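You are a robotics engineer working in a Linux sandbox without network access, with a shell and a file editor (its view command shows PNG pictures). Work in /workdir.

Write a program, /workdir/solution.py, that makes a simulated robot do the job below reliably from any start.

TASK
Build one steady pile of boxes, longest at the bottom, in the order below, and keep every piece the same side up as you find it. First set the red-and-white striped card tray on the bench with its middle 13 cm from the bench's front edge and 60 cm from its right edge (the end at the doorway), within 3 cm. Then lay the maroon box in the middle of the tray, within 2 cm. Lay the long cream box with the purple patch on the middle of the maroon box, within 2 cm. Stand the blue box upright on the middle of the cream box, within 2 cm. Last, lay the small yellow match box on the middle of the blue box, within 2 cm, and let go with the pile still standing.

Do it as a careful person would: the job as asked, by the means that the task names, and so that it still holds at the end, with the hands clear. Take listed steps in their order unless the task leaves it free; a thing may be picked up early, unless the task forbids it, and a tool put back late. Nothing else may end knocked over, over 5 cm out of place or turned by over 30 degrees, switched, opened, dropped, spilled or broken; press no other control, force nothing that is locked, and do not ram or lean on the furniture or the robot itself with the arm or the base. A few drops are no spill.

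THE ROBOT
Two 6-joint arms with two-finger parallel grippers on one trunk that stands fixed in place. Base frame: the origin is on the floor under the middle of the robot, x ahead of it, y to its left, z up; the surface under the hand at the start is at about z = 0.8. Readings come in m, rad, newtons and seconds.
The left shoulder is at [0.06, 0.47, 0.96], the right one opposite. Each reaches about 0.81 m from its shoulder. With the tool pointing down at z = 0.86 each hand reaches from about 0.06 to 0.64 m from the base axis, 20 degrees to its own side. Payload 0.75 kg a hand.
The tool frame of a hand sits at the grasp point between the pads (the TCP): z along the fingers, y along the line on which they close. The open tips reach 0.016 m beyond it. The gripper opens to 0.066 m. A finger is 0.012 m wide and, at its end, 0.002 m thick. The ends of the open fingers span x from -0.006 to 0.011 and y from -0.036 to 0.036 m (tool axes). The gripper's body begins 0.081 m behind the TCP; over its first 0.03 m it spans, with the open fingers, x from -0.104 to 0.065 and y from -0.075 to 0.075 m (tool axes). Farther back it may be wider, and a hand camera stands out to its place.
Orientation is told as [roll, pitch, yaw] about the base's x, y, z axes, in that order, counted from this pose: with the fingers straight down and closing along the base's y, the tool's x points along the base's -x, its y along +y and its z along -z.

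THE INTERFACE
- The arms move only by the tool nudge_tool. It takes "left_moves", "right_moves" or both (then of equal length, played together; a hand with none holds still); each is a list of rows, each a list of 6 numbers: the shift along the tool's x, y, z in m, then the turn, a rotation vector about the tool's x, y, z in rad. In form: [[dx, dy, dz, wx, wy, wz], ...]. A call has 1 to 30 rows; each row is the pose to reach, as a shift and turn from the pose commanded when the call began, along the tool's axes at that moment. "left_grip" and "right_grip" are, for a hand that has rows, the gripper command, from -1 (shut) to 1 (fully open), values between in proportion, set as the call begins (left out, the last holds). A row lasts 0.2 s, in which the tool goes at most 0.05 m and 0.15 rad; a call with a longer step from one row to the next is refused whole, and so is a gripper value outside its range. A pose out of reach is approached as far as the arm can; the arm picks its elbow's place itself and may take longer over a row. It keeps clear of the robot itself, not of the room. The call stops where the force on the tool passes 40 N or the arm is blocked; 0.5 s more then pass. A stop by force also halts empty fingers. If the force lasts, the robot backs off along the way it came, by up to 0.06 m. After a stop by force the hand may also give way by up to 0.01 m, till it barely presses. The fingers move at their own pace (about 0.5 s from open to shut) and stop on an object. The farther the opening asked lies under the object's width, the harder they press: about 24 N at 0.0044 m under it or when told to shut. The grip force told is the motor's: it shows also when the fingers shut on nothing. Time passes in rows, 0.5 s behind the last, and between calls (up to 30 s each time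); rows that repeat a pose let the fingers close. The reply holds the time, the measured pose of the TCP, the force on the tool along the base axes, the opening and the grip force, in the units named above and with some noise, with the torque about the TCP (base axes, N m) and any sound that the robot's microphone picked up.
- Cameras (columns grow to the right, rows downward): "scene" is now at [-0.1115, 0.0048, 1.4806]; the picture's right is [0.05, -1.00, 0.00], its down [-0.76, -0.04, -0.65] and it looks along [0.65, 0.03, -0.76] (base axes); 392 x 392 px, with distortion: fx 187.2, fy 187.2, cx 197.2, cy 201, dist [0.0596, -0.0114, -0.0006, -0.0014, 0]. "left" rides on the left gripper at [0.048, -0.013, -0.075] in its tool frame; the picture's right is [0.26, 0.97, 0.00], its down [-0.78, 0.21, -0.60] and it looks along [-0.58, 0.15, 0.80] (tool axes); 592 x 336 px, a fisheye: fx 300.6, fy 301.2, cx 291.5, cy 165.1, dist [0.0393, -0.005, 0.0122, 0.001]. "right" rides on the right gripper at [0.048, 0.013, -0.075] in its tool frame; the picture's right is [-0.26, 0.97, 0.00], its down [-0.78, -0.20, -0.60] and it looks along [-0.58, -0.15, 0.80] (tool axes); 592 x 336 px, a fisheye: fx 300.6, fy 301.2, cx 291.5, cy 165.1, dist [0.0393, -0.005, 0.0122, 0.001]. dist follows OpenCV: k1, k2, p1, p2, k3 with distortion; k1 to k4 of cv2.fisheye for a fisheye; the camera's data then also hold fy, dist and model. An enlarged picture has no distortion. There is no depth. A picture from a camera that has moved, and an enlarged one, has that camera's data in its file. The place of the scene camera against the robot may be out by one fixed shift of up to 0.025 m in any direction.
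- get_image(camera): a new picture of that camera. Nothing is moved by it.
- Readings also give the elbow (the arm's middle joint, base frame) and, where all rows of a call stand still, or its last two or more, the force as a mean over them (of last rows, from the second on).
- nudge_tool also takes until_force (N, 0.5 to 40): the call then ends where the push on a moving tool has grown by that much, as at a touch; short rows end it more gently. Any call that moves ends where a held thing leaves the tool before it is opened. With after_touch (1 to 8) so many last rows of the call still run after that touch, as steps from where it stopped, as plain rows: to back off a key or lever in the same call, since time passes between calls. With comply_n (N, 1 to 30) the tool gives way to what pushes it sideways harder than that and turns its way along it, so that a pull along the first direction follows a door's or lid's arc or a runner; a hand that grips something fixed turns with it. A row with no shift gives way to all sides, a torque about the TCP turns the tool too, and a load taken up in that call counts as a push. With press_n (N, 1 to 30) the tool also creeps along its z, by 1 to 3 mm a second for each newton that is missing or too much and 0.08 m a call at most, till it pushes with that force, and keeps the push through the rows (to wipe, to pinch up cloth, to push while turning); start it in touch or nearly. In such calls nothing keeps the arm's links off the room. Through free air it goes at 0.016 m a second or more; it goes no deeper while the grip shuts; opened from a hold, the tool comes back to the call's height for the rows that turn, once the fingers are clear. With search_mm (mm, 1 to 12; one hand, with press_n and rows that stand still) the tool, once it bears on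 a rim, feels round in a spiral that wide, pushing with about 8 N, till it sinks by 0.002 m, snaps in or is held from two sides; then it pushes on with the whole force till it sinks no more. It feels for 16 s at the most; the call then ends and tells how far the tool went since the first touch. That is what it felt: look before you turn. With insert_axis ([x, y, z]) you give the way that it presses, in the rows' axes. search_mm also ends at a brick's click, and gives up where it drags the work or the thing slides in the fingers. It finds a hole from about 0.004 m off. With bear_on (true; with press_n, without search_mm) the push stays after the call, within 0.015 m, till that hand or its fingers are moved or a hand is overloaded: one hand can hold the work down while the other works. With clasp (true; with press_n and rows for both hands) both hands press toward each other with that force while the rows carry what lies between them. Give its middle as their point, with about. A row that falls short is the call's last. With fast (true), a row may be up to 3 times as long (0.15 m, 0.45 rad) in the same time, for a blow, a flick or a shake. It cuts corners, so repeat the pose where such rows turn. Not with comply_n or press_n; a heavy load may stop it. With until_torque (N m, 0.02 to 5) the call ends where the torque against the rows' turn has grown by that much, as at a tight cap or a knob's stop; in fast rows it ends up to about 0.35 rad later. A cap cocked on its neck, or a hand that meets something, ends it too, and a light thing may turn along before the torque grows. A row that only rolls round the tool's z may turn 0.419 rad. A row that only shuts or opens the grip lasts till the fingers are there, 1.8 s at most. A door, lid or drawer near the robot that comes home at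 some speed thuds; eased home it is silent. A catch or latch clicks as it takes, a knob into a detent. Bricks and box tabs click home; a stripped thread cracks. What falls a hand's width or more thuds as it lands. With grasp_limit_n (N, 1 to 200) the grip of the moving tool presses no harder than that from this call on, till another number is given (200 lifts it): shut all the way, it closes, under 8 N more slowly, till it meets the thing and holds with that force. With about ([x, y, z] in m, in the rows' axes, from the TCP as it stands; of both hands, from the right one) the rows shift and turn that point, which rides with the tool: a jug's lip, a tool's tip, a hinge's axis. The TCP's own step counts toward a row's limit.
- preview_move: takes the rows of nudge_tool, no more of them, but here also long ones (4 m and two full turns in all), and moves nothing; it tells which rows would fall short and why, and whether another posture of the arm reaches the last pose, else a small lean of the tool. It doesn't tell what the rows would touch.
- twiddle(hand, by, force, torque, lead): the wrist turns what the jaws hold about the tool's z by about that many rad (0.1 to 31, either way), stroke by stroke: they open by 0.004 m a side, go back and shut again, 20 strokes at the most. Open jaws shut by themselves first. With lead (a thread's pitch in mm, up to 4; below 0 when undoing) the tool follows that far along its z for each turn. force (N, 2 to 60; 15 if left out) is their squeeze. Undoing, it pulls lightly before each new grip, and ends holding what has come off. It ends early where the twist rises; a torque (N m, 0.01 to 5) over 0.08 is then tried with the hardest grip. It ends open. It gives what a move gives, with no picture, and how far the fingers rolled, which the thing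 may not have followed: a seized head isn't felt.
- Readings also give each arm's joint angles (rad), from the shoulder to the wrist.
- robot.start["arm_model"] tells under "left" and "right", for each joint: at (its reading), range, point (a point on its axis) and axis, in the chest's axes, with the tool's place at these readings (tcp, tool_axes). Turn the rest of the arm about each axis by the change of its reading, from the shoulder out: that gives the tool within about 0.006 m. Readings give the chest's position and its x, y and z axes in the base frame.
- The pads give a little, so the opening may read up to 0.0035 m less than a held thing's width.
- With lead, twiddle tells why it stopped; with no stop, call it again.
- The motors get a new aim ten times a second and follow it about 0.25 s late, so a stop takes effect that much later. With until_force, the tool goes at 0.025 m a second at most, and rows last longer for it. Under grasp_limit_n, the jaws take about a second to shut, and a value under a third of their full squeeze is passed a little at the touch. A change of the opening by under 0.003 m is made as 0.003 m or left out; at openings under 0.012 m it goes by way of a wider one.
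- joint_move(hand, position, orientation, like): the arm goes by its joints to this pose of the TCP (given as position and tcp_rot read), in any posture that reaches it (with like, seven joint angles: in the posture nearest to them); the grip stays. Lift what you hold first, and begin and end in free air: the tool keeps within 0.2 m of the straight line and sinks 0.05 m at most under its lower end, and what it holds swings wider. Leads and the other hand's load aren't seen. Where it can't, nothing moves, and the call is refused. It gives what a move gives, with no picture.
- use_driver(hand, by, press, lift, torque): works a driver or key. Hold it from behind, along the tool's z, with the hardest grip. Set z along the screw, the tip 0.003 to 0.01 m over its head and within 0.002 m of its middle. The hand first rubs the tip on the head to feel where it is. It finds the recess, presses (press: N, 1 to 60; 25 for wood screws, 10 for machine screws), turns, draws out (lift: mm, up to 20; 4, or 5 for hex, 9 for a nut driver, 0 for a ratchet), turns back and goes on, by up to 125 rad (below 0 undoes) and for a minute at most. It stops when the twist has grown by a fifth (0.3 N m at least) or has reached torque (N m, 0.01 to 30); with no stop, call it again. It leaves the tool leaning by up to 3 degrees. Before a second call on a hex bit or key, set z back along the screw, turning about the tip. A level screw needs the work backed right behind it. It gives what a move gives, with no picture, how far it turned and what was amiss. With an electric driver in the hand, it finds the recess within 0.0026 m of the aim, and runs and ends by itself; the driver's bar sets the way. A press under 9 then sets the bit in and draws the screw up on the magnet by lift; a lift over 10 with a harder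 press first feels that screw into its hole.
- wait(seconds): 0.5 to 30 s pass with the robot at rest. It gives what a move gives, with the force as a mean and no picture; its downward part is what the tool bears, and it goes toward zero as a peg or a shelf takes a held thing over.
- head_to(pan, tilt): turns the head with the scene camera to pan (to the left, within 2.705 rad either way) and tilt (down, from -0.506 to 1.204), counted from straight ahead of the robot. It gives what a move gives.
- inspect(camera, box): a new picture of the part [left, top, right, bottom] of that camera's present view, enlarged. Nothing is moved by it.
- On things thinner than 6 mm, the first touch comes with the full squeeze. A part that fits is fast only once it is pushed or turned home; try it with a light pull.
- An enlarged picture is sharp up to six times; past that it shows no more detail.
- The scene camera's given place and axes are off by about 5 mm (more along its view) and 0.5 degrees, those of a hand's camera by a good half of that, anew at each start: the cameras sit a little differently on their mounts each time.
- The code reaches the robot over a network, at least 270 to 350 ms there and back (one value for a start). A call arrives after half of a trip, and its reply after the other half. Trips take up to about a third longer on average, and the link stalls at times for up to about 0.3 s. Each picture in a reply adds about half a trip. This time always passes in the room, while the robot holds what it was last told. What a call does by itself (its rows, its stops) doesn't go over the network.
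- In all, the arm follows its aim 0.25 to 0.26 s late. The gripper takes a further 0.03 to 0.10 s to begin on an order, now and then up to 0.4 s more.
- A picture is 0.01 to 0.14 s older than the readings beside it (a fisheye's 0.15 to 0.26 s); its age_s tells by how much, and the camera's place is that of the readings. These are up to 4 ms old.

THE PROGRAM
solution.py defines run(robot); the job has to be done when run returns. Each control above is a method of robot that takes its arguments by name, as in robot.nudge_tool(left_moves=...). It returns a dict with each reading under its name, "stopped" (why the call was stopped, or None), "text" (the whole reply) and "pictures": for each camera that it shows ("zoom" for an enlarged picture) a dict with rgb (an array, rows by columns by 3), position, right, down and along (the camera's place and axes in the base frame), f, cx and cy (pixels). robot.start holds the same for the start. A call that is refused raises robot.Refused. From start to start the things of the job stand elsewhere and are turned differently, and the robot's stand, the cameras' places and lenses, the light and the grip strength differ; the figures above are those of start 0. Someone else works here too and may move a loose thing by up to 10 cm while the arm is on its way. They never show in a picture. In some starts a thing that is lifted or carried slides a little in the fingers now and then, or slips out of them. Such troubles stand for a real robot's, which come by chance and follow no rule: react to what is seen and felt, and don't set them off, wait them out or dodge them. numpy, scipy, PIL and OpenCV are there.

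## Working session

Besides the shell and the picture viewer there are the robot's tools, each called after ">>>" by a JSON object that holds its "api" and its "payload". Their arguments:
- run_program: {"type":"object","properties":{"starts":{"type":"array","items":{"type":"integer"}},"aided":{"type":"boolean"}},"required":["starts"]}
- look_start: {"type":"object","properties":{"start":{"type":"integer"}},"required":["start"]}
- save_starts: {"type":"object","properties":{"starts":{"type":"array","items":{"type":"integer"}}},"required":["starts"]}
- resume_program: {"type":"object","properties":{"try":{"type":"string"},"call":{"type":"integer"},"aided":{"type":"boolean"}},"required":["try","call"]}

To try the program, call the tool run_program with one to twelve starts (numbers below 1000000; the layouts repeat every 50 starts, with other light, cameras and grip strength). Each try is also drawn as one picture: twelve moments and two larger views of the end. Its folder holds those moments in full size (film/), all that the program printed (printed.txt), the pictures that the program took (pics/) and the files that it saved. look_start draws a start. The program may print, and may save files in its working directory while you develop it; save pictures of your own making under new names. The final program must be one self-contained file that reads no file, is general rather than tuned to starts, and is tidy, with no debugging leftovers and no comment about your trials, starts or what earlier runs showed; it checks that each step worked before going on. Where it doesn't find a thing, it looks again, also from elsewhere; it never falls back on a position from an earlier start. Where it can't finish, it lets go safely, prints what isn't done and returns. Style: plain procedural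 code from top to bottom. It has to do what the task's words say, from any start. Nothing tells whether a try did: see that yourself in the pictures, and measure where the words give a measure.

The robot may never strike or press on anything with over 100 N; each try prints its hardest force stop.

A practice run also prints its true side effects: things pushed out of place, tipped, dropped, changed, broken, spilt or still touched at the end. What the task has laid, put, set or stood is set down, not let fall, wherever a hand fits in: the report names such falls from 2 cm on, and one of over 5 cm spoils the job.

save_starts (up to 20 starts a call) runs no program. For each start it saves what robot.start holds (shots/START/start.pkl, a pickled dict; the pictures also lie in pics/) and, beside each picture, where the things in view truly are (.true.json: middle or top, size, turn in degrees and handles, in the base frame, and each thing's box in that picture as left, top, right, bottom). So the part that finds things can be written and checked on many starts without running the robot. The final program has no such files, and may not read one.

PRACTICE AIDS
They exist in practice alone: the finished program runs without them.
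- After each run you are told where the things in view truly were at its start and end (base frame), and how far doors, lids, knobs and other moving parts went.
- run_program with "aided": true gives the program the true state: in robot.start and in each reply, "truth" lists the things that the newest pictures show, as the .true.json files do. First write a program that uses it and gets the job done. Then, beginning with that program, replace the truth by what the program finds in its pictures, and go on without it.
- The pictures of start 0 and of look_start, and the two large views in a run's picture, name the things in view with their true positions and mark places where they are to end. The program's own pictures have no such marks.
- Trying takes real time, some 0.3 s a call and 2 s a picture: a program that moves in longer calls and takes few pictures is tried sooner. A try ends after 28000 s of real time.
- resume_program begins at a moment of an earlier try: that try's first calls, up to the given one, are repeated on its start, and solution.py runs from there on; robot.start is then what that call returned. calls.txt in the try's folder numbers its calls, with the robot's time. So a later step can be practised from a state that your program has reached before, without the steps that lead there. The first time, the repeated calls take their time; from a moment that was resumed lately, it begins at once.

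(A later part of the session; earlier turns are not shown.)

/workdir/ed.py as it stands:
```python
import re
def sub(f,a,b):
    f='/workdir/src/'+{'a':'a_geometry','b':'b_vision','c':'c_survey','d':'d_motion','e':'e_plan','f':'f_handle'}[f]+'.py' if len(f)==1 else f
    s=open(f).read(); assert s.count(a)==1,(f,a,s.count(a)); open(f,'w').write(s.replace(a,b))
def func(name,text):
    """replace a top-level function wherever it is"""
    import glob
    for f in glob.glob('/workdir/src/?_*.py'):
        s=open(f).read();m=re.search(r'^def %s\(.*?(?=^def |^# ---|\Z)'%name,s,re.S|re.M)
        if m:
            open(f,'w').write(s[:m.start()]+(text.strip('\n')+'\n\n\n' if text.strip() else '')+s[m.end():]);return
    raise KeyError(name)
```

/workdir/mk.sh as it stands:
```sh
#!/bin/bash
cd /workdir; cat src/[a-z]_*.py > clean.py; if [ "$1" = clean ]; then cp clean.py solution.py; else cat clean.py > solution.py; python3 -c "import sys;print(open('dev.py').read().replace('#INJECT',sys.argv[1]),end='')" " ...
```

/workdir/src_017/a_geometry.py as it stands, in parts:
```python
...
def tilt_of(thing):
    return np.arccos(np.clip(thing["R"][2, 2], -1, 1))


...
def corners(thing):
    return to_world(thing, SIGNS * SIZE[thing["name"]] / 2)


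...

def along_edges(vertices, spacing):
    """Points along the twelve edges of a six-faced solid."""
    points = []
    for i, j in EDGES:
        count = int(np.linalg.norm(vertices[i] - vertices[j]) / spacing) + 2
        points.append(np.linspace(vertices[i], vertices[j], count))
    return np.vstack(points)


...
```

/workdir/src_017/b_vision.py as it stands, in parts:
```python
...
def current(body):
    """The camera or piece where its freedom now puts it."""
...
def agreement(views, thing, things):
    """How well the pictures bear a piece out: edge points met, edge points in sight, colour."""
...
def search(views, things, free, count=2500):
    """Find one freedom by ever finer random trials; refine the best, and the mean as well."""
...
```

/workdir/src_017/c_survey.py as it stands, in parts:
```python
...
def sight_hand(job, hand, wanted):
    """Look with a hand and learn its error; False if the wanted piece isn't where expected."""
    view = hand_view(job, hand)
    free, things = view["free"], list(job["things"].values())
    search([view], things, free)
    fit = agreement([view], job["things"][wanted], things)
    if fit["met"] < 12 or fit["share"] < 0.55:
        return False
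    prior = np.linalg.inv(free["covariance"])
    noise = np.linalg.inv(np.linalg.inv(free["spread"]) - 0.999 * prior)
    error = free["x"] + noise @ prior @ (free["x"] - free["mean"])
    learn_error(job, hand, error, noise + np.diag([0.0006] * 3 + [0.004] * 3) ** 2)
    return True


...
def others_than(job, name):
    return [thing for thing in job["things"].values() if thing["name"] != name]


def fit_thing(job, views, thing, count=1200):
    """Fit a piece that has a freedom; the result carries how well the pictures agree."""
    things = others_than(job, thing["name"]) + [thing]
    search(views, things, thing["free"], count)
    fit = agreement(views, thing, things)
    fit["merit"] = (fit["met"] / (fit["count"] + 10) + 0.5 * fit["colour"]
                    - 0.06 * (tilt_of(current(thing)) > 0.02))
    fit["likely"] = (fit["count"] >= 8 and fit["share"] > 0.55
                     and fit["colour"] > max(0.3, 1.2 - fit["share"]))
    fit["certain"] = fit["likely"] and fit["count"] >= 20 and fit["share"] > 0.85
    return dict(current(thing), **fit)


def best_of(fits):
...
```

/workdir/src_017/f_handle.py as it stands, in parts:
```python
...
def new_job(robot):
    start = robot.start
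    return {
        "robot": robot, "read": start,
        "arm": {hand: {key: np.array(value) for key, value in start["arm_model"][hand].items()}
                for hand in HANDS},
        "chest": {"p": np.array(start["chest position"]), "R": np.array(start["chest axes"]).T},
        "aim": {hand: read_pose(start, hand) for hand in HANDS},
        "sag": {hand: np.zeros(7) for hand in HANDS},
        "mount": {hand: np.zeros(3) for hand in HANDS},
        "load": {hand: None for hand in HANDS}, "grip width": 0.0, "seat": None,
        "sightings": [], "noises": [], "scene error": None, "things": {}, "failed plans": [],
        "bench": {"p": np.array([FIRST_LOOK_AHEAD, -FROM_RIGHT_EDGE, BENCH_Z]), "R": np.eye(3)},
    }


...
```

```bash
cd /workdir && cat src/b_vision.py
```

```text
# ---------------------------------------------------------------- pictures

def project(view, points):
    x, y, z = np.moveaxis(to_local(view, points), -1, 0)
    if view["model"] == "fisheye":
        radius = np.hypot(x, y) + 1e-12
        angle = np.arctan2(radius, z)
        square = angle * angle
        k1, k2, k3, k4 = view["dist"]
        scale = angle * (1 + square * (k1 + square * (k2 + square * (k3 + square * k4)))) / radius
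        x, y = x * scale, y * scale
    else:
        x, y = x / np.maximum(z, 1e-3), y / np.maximum(z, 1e-3)
        if view["model"] == "radial":
            square = x * x + y * y
            scale = 1 + square * (view["dist"][0] + square * view["dist"][1])
            x, y = x * scale, y * scale
    return np.stack([view["f"] * x + view["cx"], view["fy"] * y + view["cy"]], axis=-1)


def pick(image, pixels):
    """The image's values at the nearest pixels."""
    columns = np.clip(np.rint(pixels[..., 0]), 0, image.shape[1] - 1).astype(int)
    rows = np.clip(np.rint(pixels[..., 1]), 0, image.shape[0] - 1).astype(int)
    return image[rows, columns]


def in_sight(view, points, things=(), grow=0.001):
    """Which points lie in the picture, hidden by neither the robot nor these things."""
    pixels = project(view, points)
    height, width = view["rgb"].shape[:2]
    seen = np.all((pixels > 4) & (pixels < [width - 5, height - 5]), axis=1)
    seen &= to_local(view, points)[:, 2] > 0.01
    seen &= np.linalg.norm(points - view["p"], axis=1) < pick(view["robot depth"], pixels)
    for thing in things:
        seen &= ~hidden_by(thing, view["p"], points, grow)
    return seen


def new_view(picture):
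    logs = np.log(picture["rgb"].astype(np.float32) + 12)
    grey = logs.mean(2, keepdims=True)
    return {
        "rgb": picture["rgb"], "p": np.array(picture["position"], float),
        "R": Rotation.from_matrix(np.column_stack(
            [picture["right"], picture["down"], picture["along"]])).as_matrix(),
        "model": picture.get("model"), "dist": picture.get("dist"), "f": picture["f"],
        "fy": picture.get("fy", picture["f"]), "cx": picture["cx"], "cy": picture["cy"],
        "contrast": cv2.GaussianBlur(grey + 2 * (logs - grey), (0, 0), 0.8),
        "robot depth": np.full(grey.shape[:2], np.inf, np.float32), "maps": {},
    }


def mask_robot(job, view, own_hand=None):
    """Note how near the robot's own parts are in every pixel that they cover."""
    for hand in HANDS:
        pose = true_pose(job, hand)
        solids = finger_solids(opening_of(job, hand))
        grow = 0.001
        if hand != own_hand:
            solids += body_solids(hand)
            grow = 0.003
        solids = [to_world(pose, solid + grow * np.sign(solid - solid.mean(0))) for solid in solids]
        if hand != own_hand:
            joints = forward(job, hand, joint_angles(job, hand))["joints"]
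            for start, end in ((joints[1], joints[3]), (joints[3], joints[5])):
                solids += [centre + 0.035 * SIGNS for centre in np.linspace(start, end, 6)]
        for solid in solids:
            points = along_edges(solid, 0.02)
            local = to_local(view, points)
            ahead = local[:, 2] > 0.15 * np.linalg.norm(local, axis=1)
            if ahead.sum() < 3:
                continue
            cover = np.zeros(view["robot depth"].shape, np.uint8)
            hull = cv2.convexHull(np.rint(project(view, points[ahead])).astype(np.int32))
            cv2.fillConvexPoly(cover, hull, 1)
            depth = np.linalg.norm(local, axis=1).min()
            np.minimum(view["robot depth"], depth, out=view["robot depth"], where=cover > 0)


def ramp(values, zero_at, one_at):
    return np.clip((values - zero_at) / (one_at - zero_at), 0, 1)


def mark_colours(job, view):
    """How much every pixel looks like each piece, with the bench as the neutral colour."""
    logs = np.log(cv2.GaussianBlur(view["rgb"].astype(np.float32), (0, 0), 1.0) + 8)
    tones = np.dstack([logs[..., 0] - logs[..., 1], logs[..., 2] - logs[..., 1], logs.mean(2)])
    bench = block(np.arange(0.02, CLEAR_DEPTH - 0.01, 0.01), np.arange(0.02, 1.2, 0.01), (0,))
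    bench = to_world(job["bench"], bench)
    seen = in_sight(view, bench, job["things"].values(), 0.008)
    samples = pick(tones, project(view, bench[seen])) if seen.sum() > 20 else tones[::8, ::8]
    red, blue, light = np.moveaxis(tones - np.median(samples.reshape(-1, 3), axis=0), -1, 0)
    pale = ramp(light, 0.35, 0.65) * ramp(np.abs(blue), 0.42, 0.28)
    stripe = ramp(red, 0.3, 0.5) * ramp(light, -0.1, 0.2)
    purple = ramp(blue, 0.25, 0.4) * ramp(red, -0.05, 0.05) * ramp(light, 0.0, 0.3)
    view["colour"] = {
        "tray": np.maximum(pale, stripe),
        "maroon": ramp(red + blue, 0.1, 0.22) * ramp(red, 0.03, 0.1) * ramp(light, 0.6, 0.4),
        "cream": np.maximum(pale, purple),
        "blue": ramp(blue - red, 0.4, 0.7),
        "yellow": np.interp(-blue, [0.06, 0.16, 0.35], [0, 0.7, 1]) * ramp(red, 0.4, 0.28),
        "bench": (ramp(np.abs(red), 0.18, 0.1) * ramp(np.abs(blue), 0.25, 0.15)
                  * ramp(light, 0.75, 0.55)),
    }


def edge_map(view, blur):
    """Edge strength by direction, as the cosine and sine of twice the edge normal's angle."""
    if ("edges", blur) not in view["maps"]:
        dx = cv2.Sobel(view["contrast"], -1, 1, 0) / 8
        dy = cv2.Sobel(view["contrast"], -1, 0, 1) / 8
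        xx, xy, yy = (dx * dx).sum(2), (dx * dy).sum(2), (dy * dy).sum(2)
        directed = np.dstack([xx - yy, 2 * xy]) / (xx + yy + 0.05 ** 2)[..., None]
        view["maps"]["edges", blur] = cv2.GaussianBlur(directed, (0, 0), blur)
    return view["maps"]["edges", blur]


def colour_map(view, name, blur):
    if (name, blur) not in view["maps"]:
        view["maps"][name, blur] = cv2.GaussianBlur(view["colour"][name], (0, 0), blur)
    return view["maps"][name, blur]


def from_above(view, image, xs, ys, z, things):
    """The image laid out on the level plane at this height, and where nothing hides that."""
    points = block(xs, ys, (z,))
    pixels = project(view, points).astype(np.float32).reshape(len(xs), len(ys), 2)
    laid_out = cv2.remap(image, pixels, None, cv2.INTER_LINEAR, borderMode=cv2.BORDER_REPLICATE)
    return laid_out, in_sight(view, points, things).reshape(len(xs), len(ys))


# ---------------------------------------------------------------- fitting models to pictures

def freedom(pivot, covariance, mean=None):
    """An unknown shift and turn about the pivot, to be given to a camera or a piece."""
    mean = np.zeros(6) if mean is None else mean
    if np.ndim(covariance) == 1:
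        covariance = np.diag(np.square(covariance))
    return {"pivot": pivot, "covariance": covariance, "mean": mean, "x": mean.copy()}


def current(body):
    """The camera or piece where its freedom now puts it."""
    free = body.get("free")
    if free is None:
        return body
    turned = turn(free["x"][3:])
    p = free["pivot"] + free["x"][:3] + turned @ (body["p"] - free["pivot"])
    return dict(body, p=p, R=turned @ body["R"], free=None)


def facing_edges(view, thing, spacing):
    """Points on the edges that face the camera, their directions, and which are outline."""
    half = SIZE[thing["name"]] / 2
    eye = to_local(thing, view["p"])
    vertices = SIGNS * half
    if thing["name"] == "tray":
        rim = SIGNS[:, 2] > 0
        vertices[rim, 0] += TRAY_BEND * SIGNS[rim, 0]
        vertices[rim, 1] += TRAY_BEND
    pixels = project(view, to_world(thing, vertices))
    points, directions, outline = [np.zeros((0, 3))], [np.zeros((0, 3))], []
    for i, j in EDGES:
        middle = (SIGNS[i] + SIGNS[j]) / 2
        facing = (eye * middle - half)[middle != 0] / np.linalg.norm(eye - middle * half)
        if facing.max() < 0 or 0 < facing.min() < 0.06:
            continue
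        if thing["name"] == "tray" and (middle[2] == 0 or 0 < facing[0] < 0.15):
            continue
        count = int(np.clip(np.linalg.norm(pixels[i] - pixels[j]) / spacing, 2, 20))
        parts = 0.05 + 0.9 * (np.arange(count) + 0.5) / count
        span = vertices[j] - vertices[i]
        points.append(vertices[i] + parts[:, None] * span)
        directions.append(np.tile(span / np.linalg.norm(span), (count, 1)))
        outline += [facing.min() <= 0] * count
    return np.vstack(points), np.vstack(directions), np.array(outline, bool)


def visible_edges(view, thing, others, spacing=8):
    """Edge points in sight: places, pixels, outward normals in the picture, outline flags."""
    if thing["name"] == "fingers":
        points, directions = finger_edges()
        outline = np.zeros(len(points), bool)
    else:
        points, directions, outline = facing_edges(view, thing, spacing)
    points, directions = to_world(thing, points), directions @ thing["R"].T
    seen = in_sight(view, points, [other for other in others if other["name"] != thing["name"]])
    points, directions, outline = points[seen], directions[seen], outline[seen]
    pixels = project(view, points)
    tangents = project(view, points + 1e-4 * directions) - pixels
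    normals = tangents[:, ::-1] * [-1, 1] / (np.linalg.norm(tangents, axis=1)[:, None] + 1e-12)
    inward = ((pixels - project(view, thing["p"])) * normals).sum(1) < 0
    normals[inward] *= -1
    return points, pixels, normals, outline


def visible_faces(view, thing, others):
    """Points in sight on the faces that are turned to the camera."""
    half = SIZE[thing["name"]] / 2
    eye = to_local(thing, view["p"])
    grid = np.array(list(itertools.product((-0.7, -0.25, 0.25, 0.7), repeat=2)))
    points = [np.zeros((0, 3))]
    for axis in range(3):
        if abs(eye[axis]) - half[axis] > 0.2 * np.linalg.norm(eye):
            points.append(np.insert(grid, axis, np.sign(eye[axis]), axis=1) * half)
    points = to_world(thing, np.vstack(points))
    return points[in_sight(view, points, [o for o in others if o["name"] != thing["name"]])]


def nearest_edges(view, pixels, normals, reach):
    """How far along each normal the likeliest edge in the picture lies, and how clear it is."""
    across = np.arange(-reach - 1.5, reach + 1.6, 0.5)
    lengthwise = np.arange(-4, 4.1, 2)
    tangents = normals[:, ::-1] * [-1, 1]
    grid = (pixels[:, None, None] + normals[:, None, None] * across[:, None, None]
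            + tangents[:, None, None] * lengthwise[:, None])
    strips = cv2.remap(view["contrast"], grid.reshape(len(pixels), -1, 2).astype(np.float32),
                       None, cv2.INTER_LINEAR, borderMode=cv2.BORDER_REPLICATE)
    profiles = strips.reshape(*grid.shape[:3], 3).mean(2)
    slope = np.linalg.norm(profiles[:, 4:] - profiles[:, :-4], axis=2) / 2
    before, here, after, across = slope[:, :-2], slope[:, 1:-1], slope[:, 2:], across[3:-3]
    merit = ((here >= before) & (here > after)) * np.sqrt(here) * np.exp(-(across / reach) ** 2)
    best = np.arange(len(pixels)), merit.argmax(1)
    bend = np.minimum(before[best] - 2 * here[best] + after[best], -1e-9)
    clarity = ramp(here[best], 0.015, 0.07) * (merit[best] > 0)
    distance = across[best[1]] + 0.25 * (before[best] - after[best]) / bend
    return np.where(clarity > 0, distance, reach), clarity


def adjust(views, things, reaches=(6, 4, 3, 3, 2)):
    """Refine every freedom of these views and things until the edges meet the pictures."""
    freedoms = list({id(body["free"]): body["free"]
                     for body in views + things if body.get("free")}.values())
    column = {id(free): slice(6 * k, 6 * k + 6) for k, free in enumerate(freedoms)}
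    prior = np.zeros((6 * len(freedoms), 6 * len(freedoms)))
    for free in freedoms:
        prior[column[id(free)], column[id(free)]] = np.linalg.inv(free["covariance"])
    for reach in reaches:
        rows, distances, clarities = [np.zeros((0, len(prior)))], [[]], [[]]
        things_now = [current(thing) for thing in things]
        for view, (thing, thing_now) in itertools.product(views, zip(things, things_now)):
            if not (view.get("free") or thing.get("free")):
                continue
            view_now = current(view)
            points, pixels, normals, _ = visible_edges(view_now, thing_now, things_now)
            if len(points) == 0:
                continue
            distance, clarity = nearest_edges(view, pixels, normals, reach)
            pull = np.column_stack([((project(view_now, points + 1e-5 * axis) - pixels)
                                     * normals).sum(1) / 1e-5 for axis in np.eye(3)])
            row = np.zeros((len(points), len(prior)))
            for free, sign in ((thing.get("free"), 1), (view.get("free"), -1)):
                if free:
                    lever = points - free["pivot"] - free["x"][:3]
                    row[:, column[id(free)]] += sign * np.hstack([pull, np.cross(lever, pull)])
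            rows.append(row)
            distances.append(distance)
            clarities.append(clarity * (0.5 if thing["name"] == "tray" else 1))
        rows, distances, clarities = np.vstack(rows), np.hstack(distances), np.hstack(clarities)
        restraint = prior @ np.concatenate([free["x"] - free["mean"] for free in freedoms])
        step = np.zeros(len(prior))
        for k in range(8):
            misses = (distances - rows @ step) / max(1.2, reach * 0.7 ** k)
            weights = clarities / (1 + misses ** 2) ** 2 / 1.5 ** 2
            evidence = rows.T @ (rows * weights[:, None])
            step = np.linalg.solve(evidence + prior, rows.T @ (weights * distances) - restraint)
        for free in freedoms:
            free["x"] = free["x"] + step[column[id(free)]]
    spread = np.linalg.inv(evidence + prior)
    for free in freedoms:
        free["spread"] = spread[column[id(free)], column[id(free)]]


def agreement(views, thing, things):
    """How well the pictures bear a piece out: edge points met, edge points in sight, colour."""
    thing, things = current(thing), [current(other) for other in things]
    met, count, colours = 0.0, 0, []
    for view in map(current, views):
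        points, pixels, normals, _ = visible_edges(view, thing, things)
        if len(points):
            distance, clarity = nearest_edges(view, pixels, normals, 3)
            met += np.sum(ramp(np.abs(distance), 2.5, 1.2) * ramp(clarity, 0, 0.4))
            count += len(points)
        if "colour" in view:
            faces = project(view, visible_faces(view, thing, things))
            colours += list(pick(view["colour"][thing["name"]], faces))
    return {"met": met, "count": count, "share": met / max(count, 1),
            "colour": np.mean(colours) if colours else 0.0}


def rate(views, things, free, trials, blur):
    """A score for each trial value of one freedom, from edge and colour maps."""
    turns = Rotation.from_rotvec(trials[:, 3:]).as_matrix()
    back = turn(free["x"][3:])
    things_now = [current(thing) for thing in things]
    scores = np.zeros(len(trials))
    for view, (thing, thing_now) in itertools.product(views, zip(things, things_now)):
        if thing.get("free") is not free and view.get("free") is not free:
            continue
        view_now = current(view)
        points, _, normals, outline = visible_edges(view_now, thing_now, things_now, 14)
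        if len(points) == 0:
            continue
        if "colour" in view:
            points = np.vstack([points, visible_faces(view_now, thing_now, things_now)[::2]])
        if thing.get("free") is free:
            arms = (points - free["pivot"] - free["x"][:3]) @ back
            moved = arms @ turns.transpose(0, 2, 1) + free["pivot"] + trials[:, None, :3]
            pixels = project(view_now, moved)
        else:
            moved = (points - free["pivot"] - trials[:, None, :3]) @ turns + free["pivot"]
            pixels = project(view, moved)
        on_edges, on_faces = pixels[:, :len(normals)], pixels[:, len(normals):]
        doubled = np.column_stack([normals[:, 0] ** 2 - normals[:, 1] ** 2, 2 * normals.prod(1)])
        scores += (pick(edge_map(view, blur), on_edges) * doubled).sum((1, 2))
        if "colour" in view:
            colours = colour_map(view, thing["name"], blur)
            rim, outward = on_edges[:, outline], (blur + 1) * normals[outline]
            scores += 0.4 * (pick(colours, rim - outward) - pick(colours, rim + outward)).sum(1)
            scores += 0.3 * pick(colours, on_faces).sum(1)
    return scores


def strayed(free, values):
    """How far these values lie from a freedom's mean, as squared standard deviations."""
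    apart = values - free["mean"]
    return ((apart @ np.linalg.inv(free["covariance"])) * apart).sum(-1)


def search(views, things, free, count=2500):
    """Find one freedom by ever finer random trials; refine the best, and the mean as well."""
    random = np.random.default_rng(0)
    scatter = np.linalg.cholesky(free["covariance"]).T
    best = free["mean"][None]
    for width, blur, keep in ((1.4, 5.0, 30), (0.4, 3.0, 15), (0.15, 2.0, 60)):
        parents = best[np.arange(count) % len(best)]
        trials = np.vstack([best, parents + width * random.normal(size=(count, 6)) @ scatter])
        scores = rate(views, things, free, trials, blur) - 0.1 * strayed(free, trials)
        best = trials[np.argsort(-scores)[:keep]]
        free["x"] = best[0]
    involved = [thing for thing in things if thing.get("free") is free] or things
    unlike = np.linalg.norm((best - best[0]) @ np.linalg.inv(scatter), axis=1)
    only_this = [[body if body.get("free") is free else current(body) for body in bodies]
                 for bodies in (views, things)]
    results = []
    for start in (free["mean"], best[0], best[np.argmax(unlike)]):
        free["x"] = start
        adjust(*only_this)
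        met = sum(agreement(views, thing, things)["met"] for thing in involved)
        results.append((met - 0.3 * strayed(free, free["x"]), free["x"], free["spread"]))
    _, free["x"], free["spread"] = max(results, key=lambda result: result[0])
```

```bash
cd /workdir && python3 - <<'E'
from ed import *
sub('c','''    if fit["met"] < 12 or fit["share"] < 0.55:
        return False
''','''    if fit["met"] < 12 or fit["share"] < 0.55:
        job["doubted poses"].append(job["things"][wanted])
        return False
''')
sub('c','''    """Fit a piece that has a freedom; the result carries how well the pictures agree."""
    things = others_than(job, thing["name"]) + [thing]
    search(views, things, thing["free"], count)
    fit = agreement(views, thing, things)
    fit["merit"] = (fit["met"] / (fit["count"] + 10) + 0.5 * fit["colour"]
                    - 0.06 * (tilt_of(current(thing)) > 0.02))
    fit["likely"] = (fit["count"] >= 8 and fit["share"] > 0.55
                     and fit["colour"] > max(0.3, 1.2 - fit["share"]))
    fit["certain"] = fit["likely"] and fit["count"] >= 20 and fit["share"] > 0.85
    return dict(current(thing), **fit)
''','''    """Fit a piece that has a freedom; the result carries how well the pictures agree."""
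    things = others_than(job, thing["name"]) + [thing]
    search(views, things, thing["free"], count)
    fit = dict(current(thing), **agreement(views, thing, things))
    doubts = sum(fill_same_room(fit, doubted) for doubted in job["doubted poses"])
    fit["merit"] = (fit["met"] / (fit["count"] + 10) + 0.5 * fit["colour"]
                    - 0.06 * (tilt_of(fit) > 0.02) - 0.06 * min(doubts, 3))
    fit["likely"] = (fit["count"] >= 8 and fit["share"] > 0.55
                     and fit["colour"] > max(0.3, 1.2 - fit["share"]))
    fit["certain"] = fit["likely"] and fit["count"] >= 20 and fit["share"] > 0.85 and not doubts
    return fit
''')
sub('a','''def along_edges(vertices, spacing):''','''def fill_same_room(first, second):
    apart = np.linalg.norm(corners(first)[:, None] - corners(second), axis=2)
    return apart.min(1).max() < 0.006


def along_edges(vertices, spacing):''')
sub('f','''        "sightings": [], "noises": [], "scene error": None, "things": {}, "failed plans": [],
''','''        "sightings": [], "noises": [], "scene error": None,
        "things": {}, "doubted poses": [], "failed plans": [],
''')
E
./mk.sh "INJECT=[[(('maroon',True),'drop'),(('blue',True),'slide')],[(('maroon',True),'slide'),(('cream',True),'slide')],[(('tray',True),'drop'),(('cream',True),'drop'),(('yellow',True),'slide')],[(('tray',True),'slide'),(('blue',True),'drop'),(('yellow',True),'drop')]];MOST_MOVES=18"; awk 'length>100' src/*.py; cat rep.py fin.py
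```

```text
1708 clean.py
import sys,glob,re
for d in sorted(glob.glob(f'/workdir/runs/{sys.argv[1]}*'),key=lambda d:int(d.split('start')[1])):
    try: L=open(d+'/notes.txt').read().split('\n')
    except: print(d,'no notes');continue
    seq=' '.join(l.split()[2][0]+l.split()[3][0].upper() for l in L if ' PLAN ' in l)
    sv=[l for l in L if ' survey ' in l]
    print('==',d.split('/')[-1],seq,'|',sv and sv[0].split('goal')[1].split('mount')[0],L[-2].strip())
    for l in L:
        bad=re.search('False|FAILED|None|none|STOPPED|TEXT|REFUSED|MISSING|rror|SLID|!!',l)
        m=re.search(r'innov \[(.*?)\] \[(.*?)\] (\d+)/(\d+)',l)
        if m and int(m[3])<0.75*int(m[4]): bad=True
        if bad: print('   ',re.sub(' +',' ',l)[:170])
"""end state by the logged truth"""
import sys
from devlib import *
for run in sorted(glob.glob(f'runs/{sys.argv[1]}*'),key=lambda d:int(d.split('start')[1])):
    s,log=pickle.load(open(run+'/log.pkl','rb'));T={}
    for n,a,rep in log:
        if not isinstance(rep,str):
            for t in rep.get('truth') or []:
                if t['name'] in TN and 'centre' in t: T[TN[t['name']]]=t
                if t['name']=='bench front strip' and 'top' in t: T['goal']={'centre':np.array(t['top'])-[0,.03,0]}
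    o=('goal',)+ORDER
    print(run[5:],' '.join('%s %.0f z%.3f t%d'%(b[0],1000*level_distance(np.array(T[b]['centre']),np.array(T.get(a,T[b])['centre'])),T[b]['centre'][2],T[b].get('tilt',0)) for a,b in zip(o,o[1:])))
```

>>> {"api": "run_program", "payload": {"starts": [77,78,102,103,104,105,106,107], "aided": true}}

```text
start 77: the program ran to its end; ended at 608 s after 386 calls; force stops 0; side effects: none; picture: runs/018_start77/film.png
truly, at the start (base frame, m): striped card tray middle [0.487, 0.271, 0.81], turned 0.0 degrees; bench front strip top [0.46, 0.03, 0.8], turned -90.0 degrees; maroon fuse box middle [0.446, -0.25, 0.82], turned -90.0 degrees; striped card tray top [0.487, 0.271, 0.802], turned 0.0 degrees; gasket shellac box middle [0.376, -0.175, 0.818], turned -90.0 degrees; blue spark plug box middle [0.489, 0.103, 0.844], turned -98.0 degrees; yellow match box middle [0.363, 0.172, 0.807], turned -74.0 degrees; black knurled idle screw middle [0.707, -0.181, 0.912], turned 168.0 degrees; thread tape spool middle [0.645, -0.14, 0.813], turned -80.0 degrees
truly, at the end (base frame, m): striped card tray middle [0.461, -0.001, 0.81], turned -90.0 degrees; bench front strip top [0.46, 0.03, 0.8], turned -90.0 degrees; maroon fuse box middle [0.46, -0.002, 0.824], turned -90.0 degrees; striped card tray top [0.461, -0.001, 0.802], turned -90.0 degrees; gasket shellac box middle [0.458, 0.0, 0.862], turned -90.0 degrees; blue spark plug box middle [0.458, 0.0, 0.924], turned -165.0 degrees; yellow match box middle [0.456, 0.001, 0.975], turned -74.0 degrees; hex key middle [0.625, -0.381, 0.807], turned -88.0 degrees
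truly, parts that move: probe rod slides from -85 (shut) to 0 (open) mm: -0 at the start, -0 to -0 on the way, -0 at the end
The pile is built and the hands are clear.

start 78: the program ran to its end; ended at 669 s after 403 calls; force stops 0; side effects: none; picture: runs/018_start78/film.png
truly, at the start (base frame, m): striped card tray middle [0.397, 0.354, 0.81], turned 0.0 degrees; bench front strip top [0.41, 0.03, 0.8], turned -90.0 degrees; maroon fuse box middle [0.438, -0.229, 0.82], turned -90.0 degrees; striped card tray top [0.397, 0.354, 0.802], turned 0.0 degrees; gasket shellac box middle [0.298, -0.237, 0.818], turned -90.0 degrees; blue spark plug box middle [0.495, 0.05, 0.844], turned -103.0 degrees; yellow match box middle [0.368, 0.089, 0.807], turned -175.0 degrees; black knurled idle screw middle [0.657, -0.181, 0.912], turned 168.0 degrees; thread tape spool middle [0.595, -0.14, 0.813], turned -80.0 degrees; teal solenoid coil middle [0.595, -0.252, 0.825], turned -125.0 degrees; hex key middle [0.575, -0.381, 0.807], turned -88.0 degrees; floral cloth middle [0.718, 0.178, 0.804], its own corners [[0.534, 0.384, 0.801], [0.549, -0.03, 0.801], [0.893, -0.03, 0.801], [0.877, 0.394, 0.801]], 84% lying open; knurled coil nut middle [0.655, -0.31, 0.811], turned -90.0 degrees
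truly, at the end (base frame, m): striped card tray middle [0.412, 0.001, 0.81], turned -90.0 degrees; bench front strip top [0.41, 0.03, 0.8], turned -90.0 degrees; maroon fuse box middle [0.412, 0.0, 0.824], turned -90.0 degrees; striped card tray top [0.412, 0.001, 0.802], turned -90.0 degrees; gasket shellac box middle [0.412, 0.001, 0.862], turned -90.0 degrees; blue spark plug box middle [0.414, 0.0, 0.924], turned -179.0 degrees; yellow match box middle [0.414, 0.0, 0.975], turned 106.0 degrees; hex key middle [0.575, -0.381, 0.807], turned -88.0 degrees; green screwdriver middle [0.612, -0.466, 0.817], turned -107.0 degrees; cotton waste wad middle [0.622, 0.508, 0.82]; teal solenoid coil middle [0.595, -0.252, 0.825], turned -125.0 degrees
truly, parts that move: probe rod slides from -85 (shut) to 0 (open) mm: -0 at the start, -0 to -0 on the way, -0 at the end; vice jaw slides from 0 (shut) to 80 (open) mm: 0 at the start, 0 to 0 on the way, 0 at the end; vice screw bar turns from 0 (shut) to 200 (open) degrees: 0 at the start, 0 to 0 on the way, 0 at the end; red test key slides from 0 (shut) to 4 (open) mm: -0 at the start, -0 to -0 on the way, -0 at the end
The pile is built and the hands are clear.

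start 102: the program ran to its end; ended at 559 s after 360 calls; force stops 0; side effects: none; picture: runs/018_start102/film.png
truly, at the start (base frame, m): striped card tray middle [0.412, 0.384, 0.81], turned 0.0 degrees; bench front strip top [0.41, 0.03, 0.8], turned -90.0 degrees; maroon fuse box middle [0.508, -0.192, 0.82], turned -90.0 degrees; striped card tray top [0.412, 0.384, 0.802], turned 0.0 degrees; gasket shellac box middle [0.389, -0.223, 0.818], turned -90.0 degrees; blue spark plug box middle [0.442, 0.107, 0.844], turned 27.0 degrees; yellow match box middle [0.3, -0.011, 0.807], turned 95.0 degrees; black knurled idle screw middle [0.657, -0.181, 0.912], turned 168.0 degrees; teal solenoid coil middle [0.595, -0.252, 0.825], turned -125.0 degrees; thread tape spool middle [0.595, -0.14, 0.813], turned -80.0 degrees; hex key middle [0.575, -0.381, 0.807], turned -88.0 degrees; knurled coil nut middle [0.655, -0.31, 0.811], turned -90.0 degrees; black-lidded gas reducer middle [0.733, -0.168, 0.857], turned 168.0 degrees; green screwdriver middle [0.612, -0.466, 0.817], turned -107.0 degrees
truly, at the end (base frame, m): striped card tray middle [0.409, -0.001, 0.81], turned -91.0 degrees; bench front strip top [0.41, 0.03, 0.8], turned -90.0 degrees; maroon fuse box middle [0.409, -0.001, 0.824], turned -91.0 degrees; striped card tray top [0.409, -0.001, 0.802], turned -91.0 degrees; gasket shellac box middle [0.409, -0.001, 0.862], turned -91.0 degrees; blue spark plug box middle [0.41, -0.002, 0.924], turned 14.0 degrees; yellow match box middle [0.408, -0.001, 0.975], turned 74.0 degrees; hex key middle [0.575, -0.381, 0.807], turned -88.0 degrees; green screwdriver middle [0.612, -0.466, 0.817], turned -107.0 degrees
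truly, parts that move: probe rod slides from -85 (shut) to 0 (open) mm: -0 at the start, -0 to -0 on the way, -0 at the end; vice jaw slides from 0 (shut) to 80 (open) mm: 0 at the start, 0 to 0 on the way, 0 at the end; vice screw bar turns from 0 (shut) to 200 (open) degrees: 0 at the start, 0 to 0 on the way, 0 at the end; red test key slides from 0 (shut) to 4 (open) mm: -0 at the start, -0 to -0 on the way, -0 at the end
The pile is built and the hands are clear.

start 103: the program ran to its end; ended at 618 s after 393 calls; force stops 0; side effects: none; picture: runs/018_start103/film.png
truly, at the start (base frame, m): striped card tray middle [0.419, 0.323, 0.81], turned 0.0 degrees; bench front strip top [0.41, 0.08, 0.8], turned -90.0 degrees; maroon fuse box middle [0.437, -0.15, 0.82], turned -90.0 degrees; striped card tray top [0.419, 0.323, 0.802], turned 0.0 degrees; gasket shellac box middle [0.346, -0.204, 0.818], turned -90.0 degrees; blue spark plug box middle [0.491, 0.018, 0.844], turned 84.0 degrees; yellow match box middle [0.369, 0.132, 0.807], turned -56.0 degrees; teal solenoid coil middle [0.595, -0.202, 0.825], turned -125.0 degrees; thread tape spool middle [0.595, -0.09, 0.813], turned -80.0 degrees; black knurled idle screw middle [0.657, -0.131, 0.912], turned 168.0 degrees; hex key middle [0.575, -0.331, 0.807], turned -88.0 degrees; knurled coil nut middle [0.655, -0.26, 0.811], turned -90.0 degrees; green screwdriver middle [0.612, -0.416, 0.817], turned -107.0 degrees; black-lidded gas reducer middle [0.733, -0.118, 0.857], turned 168.0 degrees; floral cloth middle [0.718, 0.228, 0.804], its own corners [[0.534, 0.434, 0.801], [0.549, 0.02, 0.801], [0.893, 0.02, 0.801], [0.877, 0.444, 0.801]], 84% lying open
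truly, at the end (base frame, m): striped card tray middle [0.409, 0.05, 0.81], turned -90.0 degrees; bench front strip top [0.41, 0.08, 0.8], turned -90.0 degrees; maroon fuse box middle [0.408, 0.05, 0.824], turned -90.0 degrees; striped card tray top [0.409, 0.05, 0.802], turned -90.0 degrees; gasket shellac box middle [0.411, 0.05, 0.862], turned -90.0 degrees; blue spark plug box middle [0.41, 0.047, 0.924], turned -90.0 degrees; yellow match box middle [0.408, 0.049, 0.975], turned -75.0 degrees; hex key middle [0.575, -0.331, 0.807], turned -88.0 degrees; green screwdriver middle [0.612, -0.416, 0.817], turned -107.0 degrees; cotton waste wad middle [0.622, 0.558, 0.82]
truly, parts that move: probe rod slides from -85 (shut) to 0 (open) mm: -0 at the start, -0 to -0 on the way, -0 at the end; vice jaw slides from 0 (shut) to 80 (open) mm: 0 at the start, 0 to 0 on the way, 0 at the end; vice screw bar turns from 0 (shut) to 200 (open) degrees: 0 at the start, 0 to 0 on the way, 0 at the end; red test key slides from 0 (shut) to 4 (open) mm: -0 at the start, -0 to -0 on the way, -0 at the end
The pile is built and the hands are clear.

start 104: the program ran to its end; ended at 1139 s after 727 calls; force stops 0; side effects: shellac box tipped; plug box tipped; picture: runs/018_start104/film.png
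truly, at the start (base frame, m): striped card tray middle [0.441, 0.345, 0.81], turned 0.0 degrees; bench front strip top [0.46, 0.08, 0.8], turned -90.0 degrees; maroon fuse box middle [0.463, -0.173, 0.82], turned -90.0 degrees; striped card tray top [0.441, 0.345, 0.802], turned 0.0 degrees; gasket shellac box middle [0.402, -0.22, 0.818], turned -90.0 degrees; blue spark plug box middle [0.441, 0.198, 0.844], turned -21.0 degrees; yellow match box middle [0.409, 0.011, 0.807], turned -65.0 degrees; thread tape spool middle [0.645, -0.09, 0.813], turned -80.0 degrees; teal solenoid coil middle [0.645, -0.202, 0.825], turned -125.0 degrees; black knurled idle screw middle [0.707, -0.13, 0.912], turned 168.0 degrees; hex key middle [0.625, -0.331, 0.807], turned -88.0 degrees; knurled coil nut middle [0.705, -0.26, 0.811], turned -90.0 degrees; floral cloth middle [0.768, 0.228, 0.804], its own corners [[0.584, 0.434, 0.801], [0.599, 0.02, 0.801], [0.943, 0.02, 0.801], [0.927, 0.444, 0.801]], 84% lying open
truly, at the end (base frame, m): striped card tray middle [0.458, 0.052, 0.81], turned -90.0 degrees; bench front strip top [0.46, 0.08, 0.8], turned -90.0 degrees; maroon fuse box middle [0.46, 0.051, 0.824], turned -89.0 degrees; striped card tray top [0.458, 0.052, 0.802], turned -90.0 degrees; gasket shellac box middle [0.458, -0.032, 0.853], turned -90.0 degrees; blue spark plug box middle [0.453, 0.098, 0.888], turned 84.0 degrees; yellow match box middle [0.457, 0.313, 0.807], turned -60.0 degrees; hex key middle [0.625, -0.331, 0.807], turned -88.0 degrees
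truly, parts that move: probe rod slides from -85 (shut) to 0 (open) mm: -0 at the start, -0 to -0 on the way, -0 at the end; vice jaw slides from 0 (shut) to 80 (open) mm: 0 at the start, 0 to 0 on the way, 0 at the end; red test key slides from 0 (shut) to 4 (open) mm: -0 at the start, -0 to -0 on the way, -0 at the end; tester mains switch turns from -22 (shut) to 22 (open) degrees: -22 at the start, -22 to -22 on the way, -22 at the end
Stopped because the cream piece is still not in its place after 18 moves. Not in the pile: cream, blue, yellow.

start 105: the program ran to its end; ended at 761 s after 486 calls; force stops 0; side effects: none; picture: runs/018_start105/film.png
truly, at the start (base frame, m): striped card tray middle [0.429, 0.28, 0.81], turned 0.0 degrees; bench front strip top [0.41, -0.02, 0.8], turned -90.0 degrees; maroon fuse box middle [0.496, -0.228, 0.82], turned -90.0 degrees; striped card tray top [0.429, 0.28, 0.802], turned 0.0 degrees; gasket shellac box middle [0.376, -0.316, 0.818], turned -90.0 degrees; blue spark plug box middle [0.393, -0.048, 0.844], turned 89.0 degrees; yellow match box middle [0.307, -0.013, 0.807], turned -63.0 degrees; black knurled idle screw middle [0.657, -0.231, 0.912], turned 168.0 degrees; teal solenoid coil middle [0.595, -0.302, 0.825], turned -125.0 degrees; thread tape spool middle [0.595, -0.19, 0.813], turned -80.0 degrees; hex key middle [0.575, -0.431, 0.807], turned -88.0 degrees; knurled coil nut middle [0.655, -0.36, 0.811], turned -90.0 degrees; floral cloth middle [0.718, 0.128, 0.804], its own corners [[0.534, 0.334, 0.801], [0.549, -0.08, 0.801], [0.893, -0.08, 0.801], [0.877, 0.344, 0.801]], 84% lying open; black-lidded gas reducer middle [0.733, -0.218, 0.857], turned 168.0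 degrees; green screwdriver middle [0.612, -0.516, 0.817], turned -107.0 degrees
truly, at the end (base frame, m): striped card tray middle [0.41, -0.054, 0.81], turned -90.0 degrees; bench front strip top [0.41, -0.02, 0.8], turned -90.0 degrees; maroon fuse box middle [0.412, -0.053, 0.824], turned -89.0 degrees; striped card tray top [0.41, -0.054, 0.802], turned -90.0 degrees; gasket shellac box middle [0.412, -0.052, 0.862], turned -90.0 degrees; blue spark plug box middle [0.414, -0.052, 0.924], turned 121.0 degrees; yellow match box middle [0.414, -0.053, 0.975], turned -120.0 degrees; hex key middle [0.575, -0.431, 0.807], turned -88.0 degrees; teal solenoid coil middle [0.595, -0.302, 0.825], turned -125.0 degrees; cotton waste wad middle [0.622, 0.458, 0.82]; green screwdriver middle [0.612, -0.516, 0.817], turned -107.0 degrees
truly, parts that move: probe rod slides from -85 (shut) to 0 (open) mm: -0 at the start, -0 to -0 on the way, -0 at the end
The pile is built and the hands are clear.

start 106: the program ran to its end; ended at 381 s after 265 calls; force stops 0; side effects: none; picture: runs/018_start106/film.png
truly, at the start (base frame, m): striped card tray middle [0.384, 0.372, 0.81], turned 0.0 degrees; bench front strip top [0.41, 0.03, 0.8], turned -90.0 degrees; maroon fuse box middle [0.511, -0.191, 0.82], turned -90.0 degrees; striped card tray top [0.384, 0.372, 0.802], turned 0.0 degrees; gasket shellac box middle [0.353, -0.242, 0.818], turned -90.0 degrees; blue spark plug box middle [0.499, 0.085, 0.844], turned 135.0 degrees; yellow match box middle [0.307, 0.049, 0.807], turned -118.0 degrees; thread tape spool middle [0.595, -0.14, 0.813], turned -80.0 degrees; black knurled idle screw middle [0.657, -0.181, 0.912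], turned 168.0 degrees; teal solenoid coil middle [0.595, -0.252, 0.825], turned -125.0 degrees
truly, at the end (base frame, m): striped card tray middle [0.414, -0.003, 0.81], turned -90.0 degrees; bench front strip top [0.41, 0.03, 0.8], turned -90.0 degrees; maroon fuse box middle [0.414, -0.002, 0.824], turned -89.0 degrees; striped card tray top [0.414, -0.003, 0.802], turned -90.0 degrees; gasket shellac box middle [0.391, -0.119, 0.841], turned -89.0 degrees; blue spark plug box middle [0.45, 0.557, 0.844], turned -179.0 degrees; yellow match box middle [0.448, -0.381, 0.807], turned -120.0 degrees; hex key middle [0.575, -0.381, 0.807], turned -88.0 degrees; green screwdriver middle [0.612, -0.466, 0.817], turned -107.0 degrees; teal solenoid coil middle [0.595, -0.252, 0.825], turned -125.0 degrees; cotton waste wad middle [0.622, 0.508, 0.82]
truly, parts that move: probe rod slides from -85 (shut) to 0 (open) mm: -0 at the start, -0 to -0 on the way, -0 at the end; red test key slides from 0 (shut) to 4 (open) mm: -0 at the start, -0 to -0 on the way, -0 at the end
Stopped because there is no way to move the cream piece. Not in the pile: cream, blue, yellow.

start 107: the program ran to its end; ended at 604 s after 375 calls; force stops 0; side effects: none; picture: runs/018_start107/film.png
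truly, at the start (base frame, m): striped card tray middle [0.482, 0.284, 0.81], turned 0.0 degrees; bench front strip top [0.46, 0.03, 0.8], turned -90.0 degrees; maroon fuse box middle [0.555, -0.218, 0.82], turned -90.0 degrees; striped card tray top [0.482, 0.284, 0.802], turned 0.0 degrees; gasket shellac box middle [0.466, -0.216, 0.818], turned -90.0 degrees; blue spark plug box middle [0.54, 0.031, 0.844], turned 17.0 degrees; yellow match box middle [0.407, 0.085, 0.807], turned -55.0 degrees; thread tape spool middle [0.645, -0.14, 0.813], turned -80.0 degrees; black knurled idle screw middle [0.707, -0.181, 0.912], turned 168.0 degrees; teal solenoid coil middle [0.645, -0.252, 0.825], turned -125.0 degrees
truly, at the end (base frame, m): striped card tray middle [0.459, -0.002, 0.81], turned -90.0 degrees; bench front strip top [0.46, 0.03, 0.8], turned -90.0 degrees; maroon fuse box middle [0.46, 0.0, 0.824], turned -90.0 degrees; striped card tray top [0.459, -0.002, 0.802], turned -90.0 degrees; gasket shellac box middle [0.46, 0.001, 0.862], turned -89.0 degrees; blue spark plug box middle [0.459, 0.001, 0.924], turned -74.0 degrees; yellow match box middle [0.458, 0.002, 0.975], turned -164.0 degrees; hex key middle [0.625, -0.381, 0.807], turned -88.0 degrees
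truly, parts that move: probe rod slides from -85 (shut) to 0 (open) mm: -0 at the start, -0 to -0 on the way, -0 at the end; vice jaw slides from 0 (shut) to 80 (open) mm: 0 at the start, 0 to 0 on the way, 0 at the end; vice screw bar turns from 0 (shut) to 200 (open) degrees: 0 at the start, 0 to 0 on the way, 0 at the end
The pile is built and the hands are clear.
```

```bash
cd /workdir && python3 rep.py 018_start104 | grep -v '!! seat' | cut -c1-170 | head -60; python3 rep.py 018_start106 | grep -v '!! seat'; tail -22 runs/018_start106/notes.txt | cut -c1-170
```

```text
== 018_start104 bL bL yL tL tL mR cR mL mL mL tL mL cR bL yL yL yL bL |  [456.5  62.  800. ] yaw 0.0  727 cpu 100 clock 1118.0
     42 sight FAILED left innov [-0.6 -0.1 -0.2] [ 0.1 -0.1 -0. ] 9/75 c0.12
     43 pick_up False width 0.0661
    149 !! INJECT drop tray [461.6 127.3 824.2]
    151 set_down False
    151 set_down False
    254 !! INJECT drop cream [443.2 -10.1 885.5]
    256 set_down False
    262 still_there maroon False
    263 set_down False
    280 !! fallen None None None
    304 still_there tray False
    305 set_down False
    311 still_there tray False
    312 set_down False
    338 sight FAILED left innov [-0.8 -1. 0.6] [-0.1 0.1 -0. ] 22/64 c0.92
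    338 pick_up False width 0.0661
    355 !! fallen maroon [477.7 112.8 828. ] yaw 90.2 tilt 7.9 | err [ 1.7 9.8 -4. ] yaw 0.2 truetilt 8 71/71 c0.98 [-0.03 -0.14 0.99]
    569 !! INJECT slide yellow [461.1 326.6 828.6]
    571 set_down False
    571 set_down False
    631 !! fallen blue [590.6 75.6 824.8] yaw 92.0 tilt 90.0 | err [131.6 27.6 -99.2] yaw 1.0 truetilt 0 16/18 c1.00 [1. 0.04 0. ]
    692 !! fallen cream [490.8 -23.5 818. ] yaw 49.9 tilt 0.0 | err [ 32.8 7.5 -35. ] yaw -40.1 truetilt 39 43/53 c1.00 [-0. 0. 1.]
    703 sight FAILED left innov [-1.3 -0.6 1.4] [-0.1 0.1 -0. ] 4/47 c1.00
    703 pick_up False width 0.0661
    717 !! fallen cream [490.5 -23.4 818. ] yaw 50.2 tilt 0.0 | err [ 32.5 8.6 -35. ] yaw -39.8 truetilt 39 43/53 c1.00 [0. 0. 1.]
    725 !! fallen blue [496.7 115.8 843.6] yaw 74.2 tilt 0.0 | err [ 43.7 17.8 -44.4] yaw -9.8 truetilt 180 31/42 c1.00 [-0. -0. 1.]
== 018_start106 bL bL yR tL mR cR nC cR |  [400.8   2.  800. ] yaw 0.0  265 cpu 33 clock 366.8
     51 STOPPED stopped in row 14 (left hand): the held thing left the tool; the commanded pose is now the measured one
     51 TEXT ['stopped in row 14 (left hand): the held thing left the tool; the commanded pose is now the measured one']
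     51 set_down False
     51 set_down False
    156 !! INJECT drop tray [406.3 105.5 820.1]
    158 set_down False
    237 !! INJECT drop cream [ 380.8 -111.4 884. ]
    239 set_down False
    239 set_down False
    258 !! fallen cream [ 405.7 -119.6 815.8] yaw 69.3 tilt 90.0 | err [ 14.7 -0.6 -25.2] yaw -21.7 truetilt 23 55/63 c0.98 [ 0.94 -0.35 0. ]
    261 PLAN none cream
219 PLAN cream right cost 1.6 lean 20 head 90>91 reach 0.334>0.543 bend 0.53>0.85 open 0.054 to [407.6   1.3 861.5] 
222   still_there cream True
223   sight  right innov [ 1.4 -0.4 -1.6] [0.5 0.5 0.1] 59/59 c1.00
225   settle True [0.6 1.3 0.7] 0.3
226   sight  right innov [0.1 0.6 0.4] [-0.1 -0.   0.1] 41/41 c0.98
227   settle True [1.  0.3 0.5] 0.4
231   settle True [1.1 0.1 2.1] 0.6
233   seat ('[-0.7 -0.3  2.1]', array([ 0. , -0.7, -0.1]), '25/25 c0.71')
233  pick_up True width 0.0304
236   load cream [ 347.8 -239.   835.4] yaw 90.5 tilt 0.4 | err [-6.2  2.   0.4] yaw 0.5 truetilt 1 47/48 c0.96 w 0.0304
237 !! INJECT drop cream [ 380.8 -111.4  884. ]
239  set_down False
239  set_down False
258 !! fallen cream [ 405.7 -119.6  815.8] yaw 69.3 tilt 90.0 | err [ 14.7  -0.6 -25.2] yaw -21.7 truetilt 23 55/63 c0.98 [ 0.94 -0.35  0.  ]
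261    seen tray [407.4   0.7 810.2] yaw -89.7 tilt 0.0 | err [-6.6  3.7  0.2] yaw 0.3 truetilt 0 75/80 c0.88
261    seen cream [ 405.7 -119.6  815.8] yaw 69.3 tilt 90.0 | err [ 14.7  -0.6 -25.2] yaw -21.7 truetilt 23 55/63 c0.98
261    seen blue [442.7 564.  843.7] yaw -179.9 tilt 0.0 | err [-7.3  7.  -0.3] yaw -0.9 truetilt 0 74/74 c1.00
261    seen maroon [407.6   1.6 823.5] yaw 90.8 tilt 0.0 | err [-6.4  3.6 -0.5] yaw -0.2 truetilt 0 74/78 c0.89
261    seen yellow [ 441.  -378.7  807.5] yaw 60.1 tilt 0.0 | err [-7.   2.3  0.5] yaw 0.1 truetilt 0 35/35 c0.90
261 PLAN none cream
265 PLAN cream right cost 41.8 lean 10 head 69>90 reach 0.466>0.382 bend 0.76>0.68 open 0.058 to [ 380.8 -238.   815.8] 
265 cpu 33 clock 366.8
```

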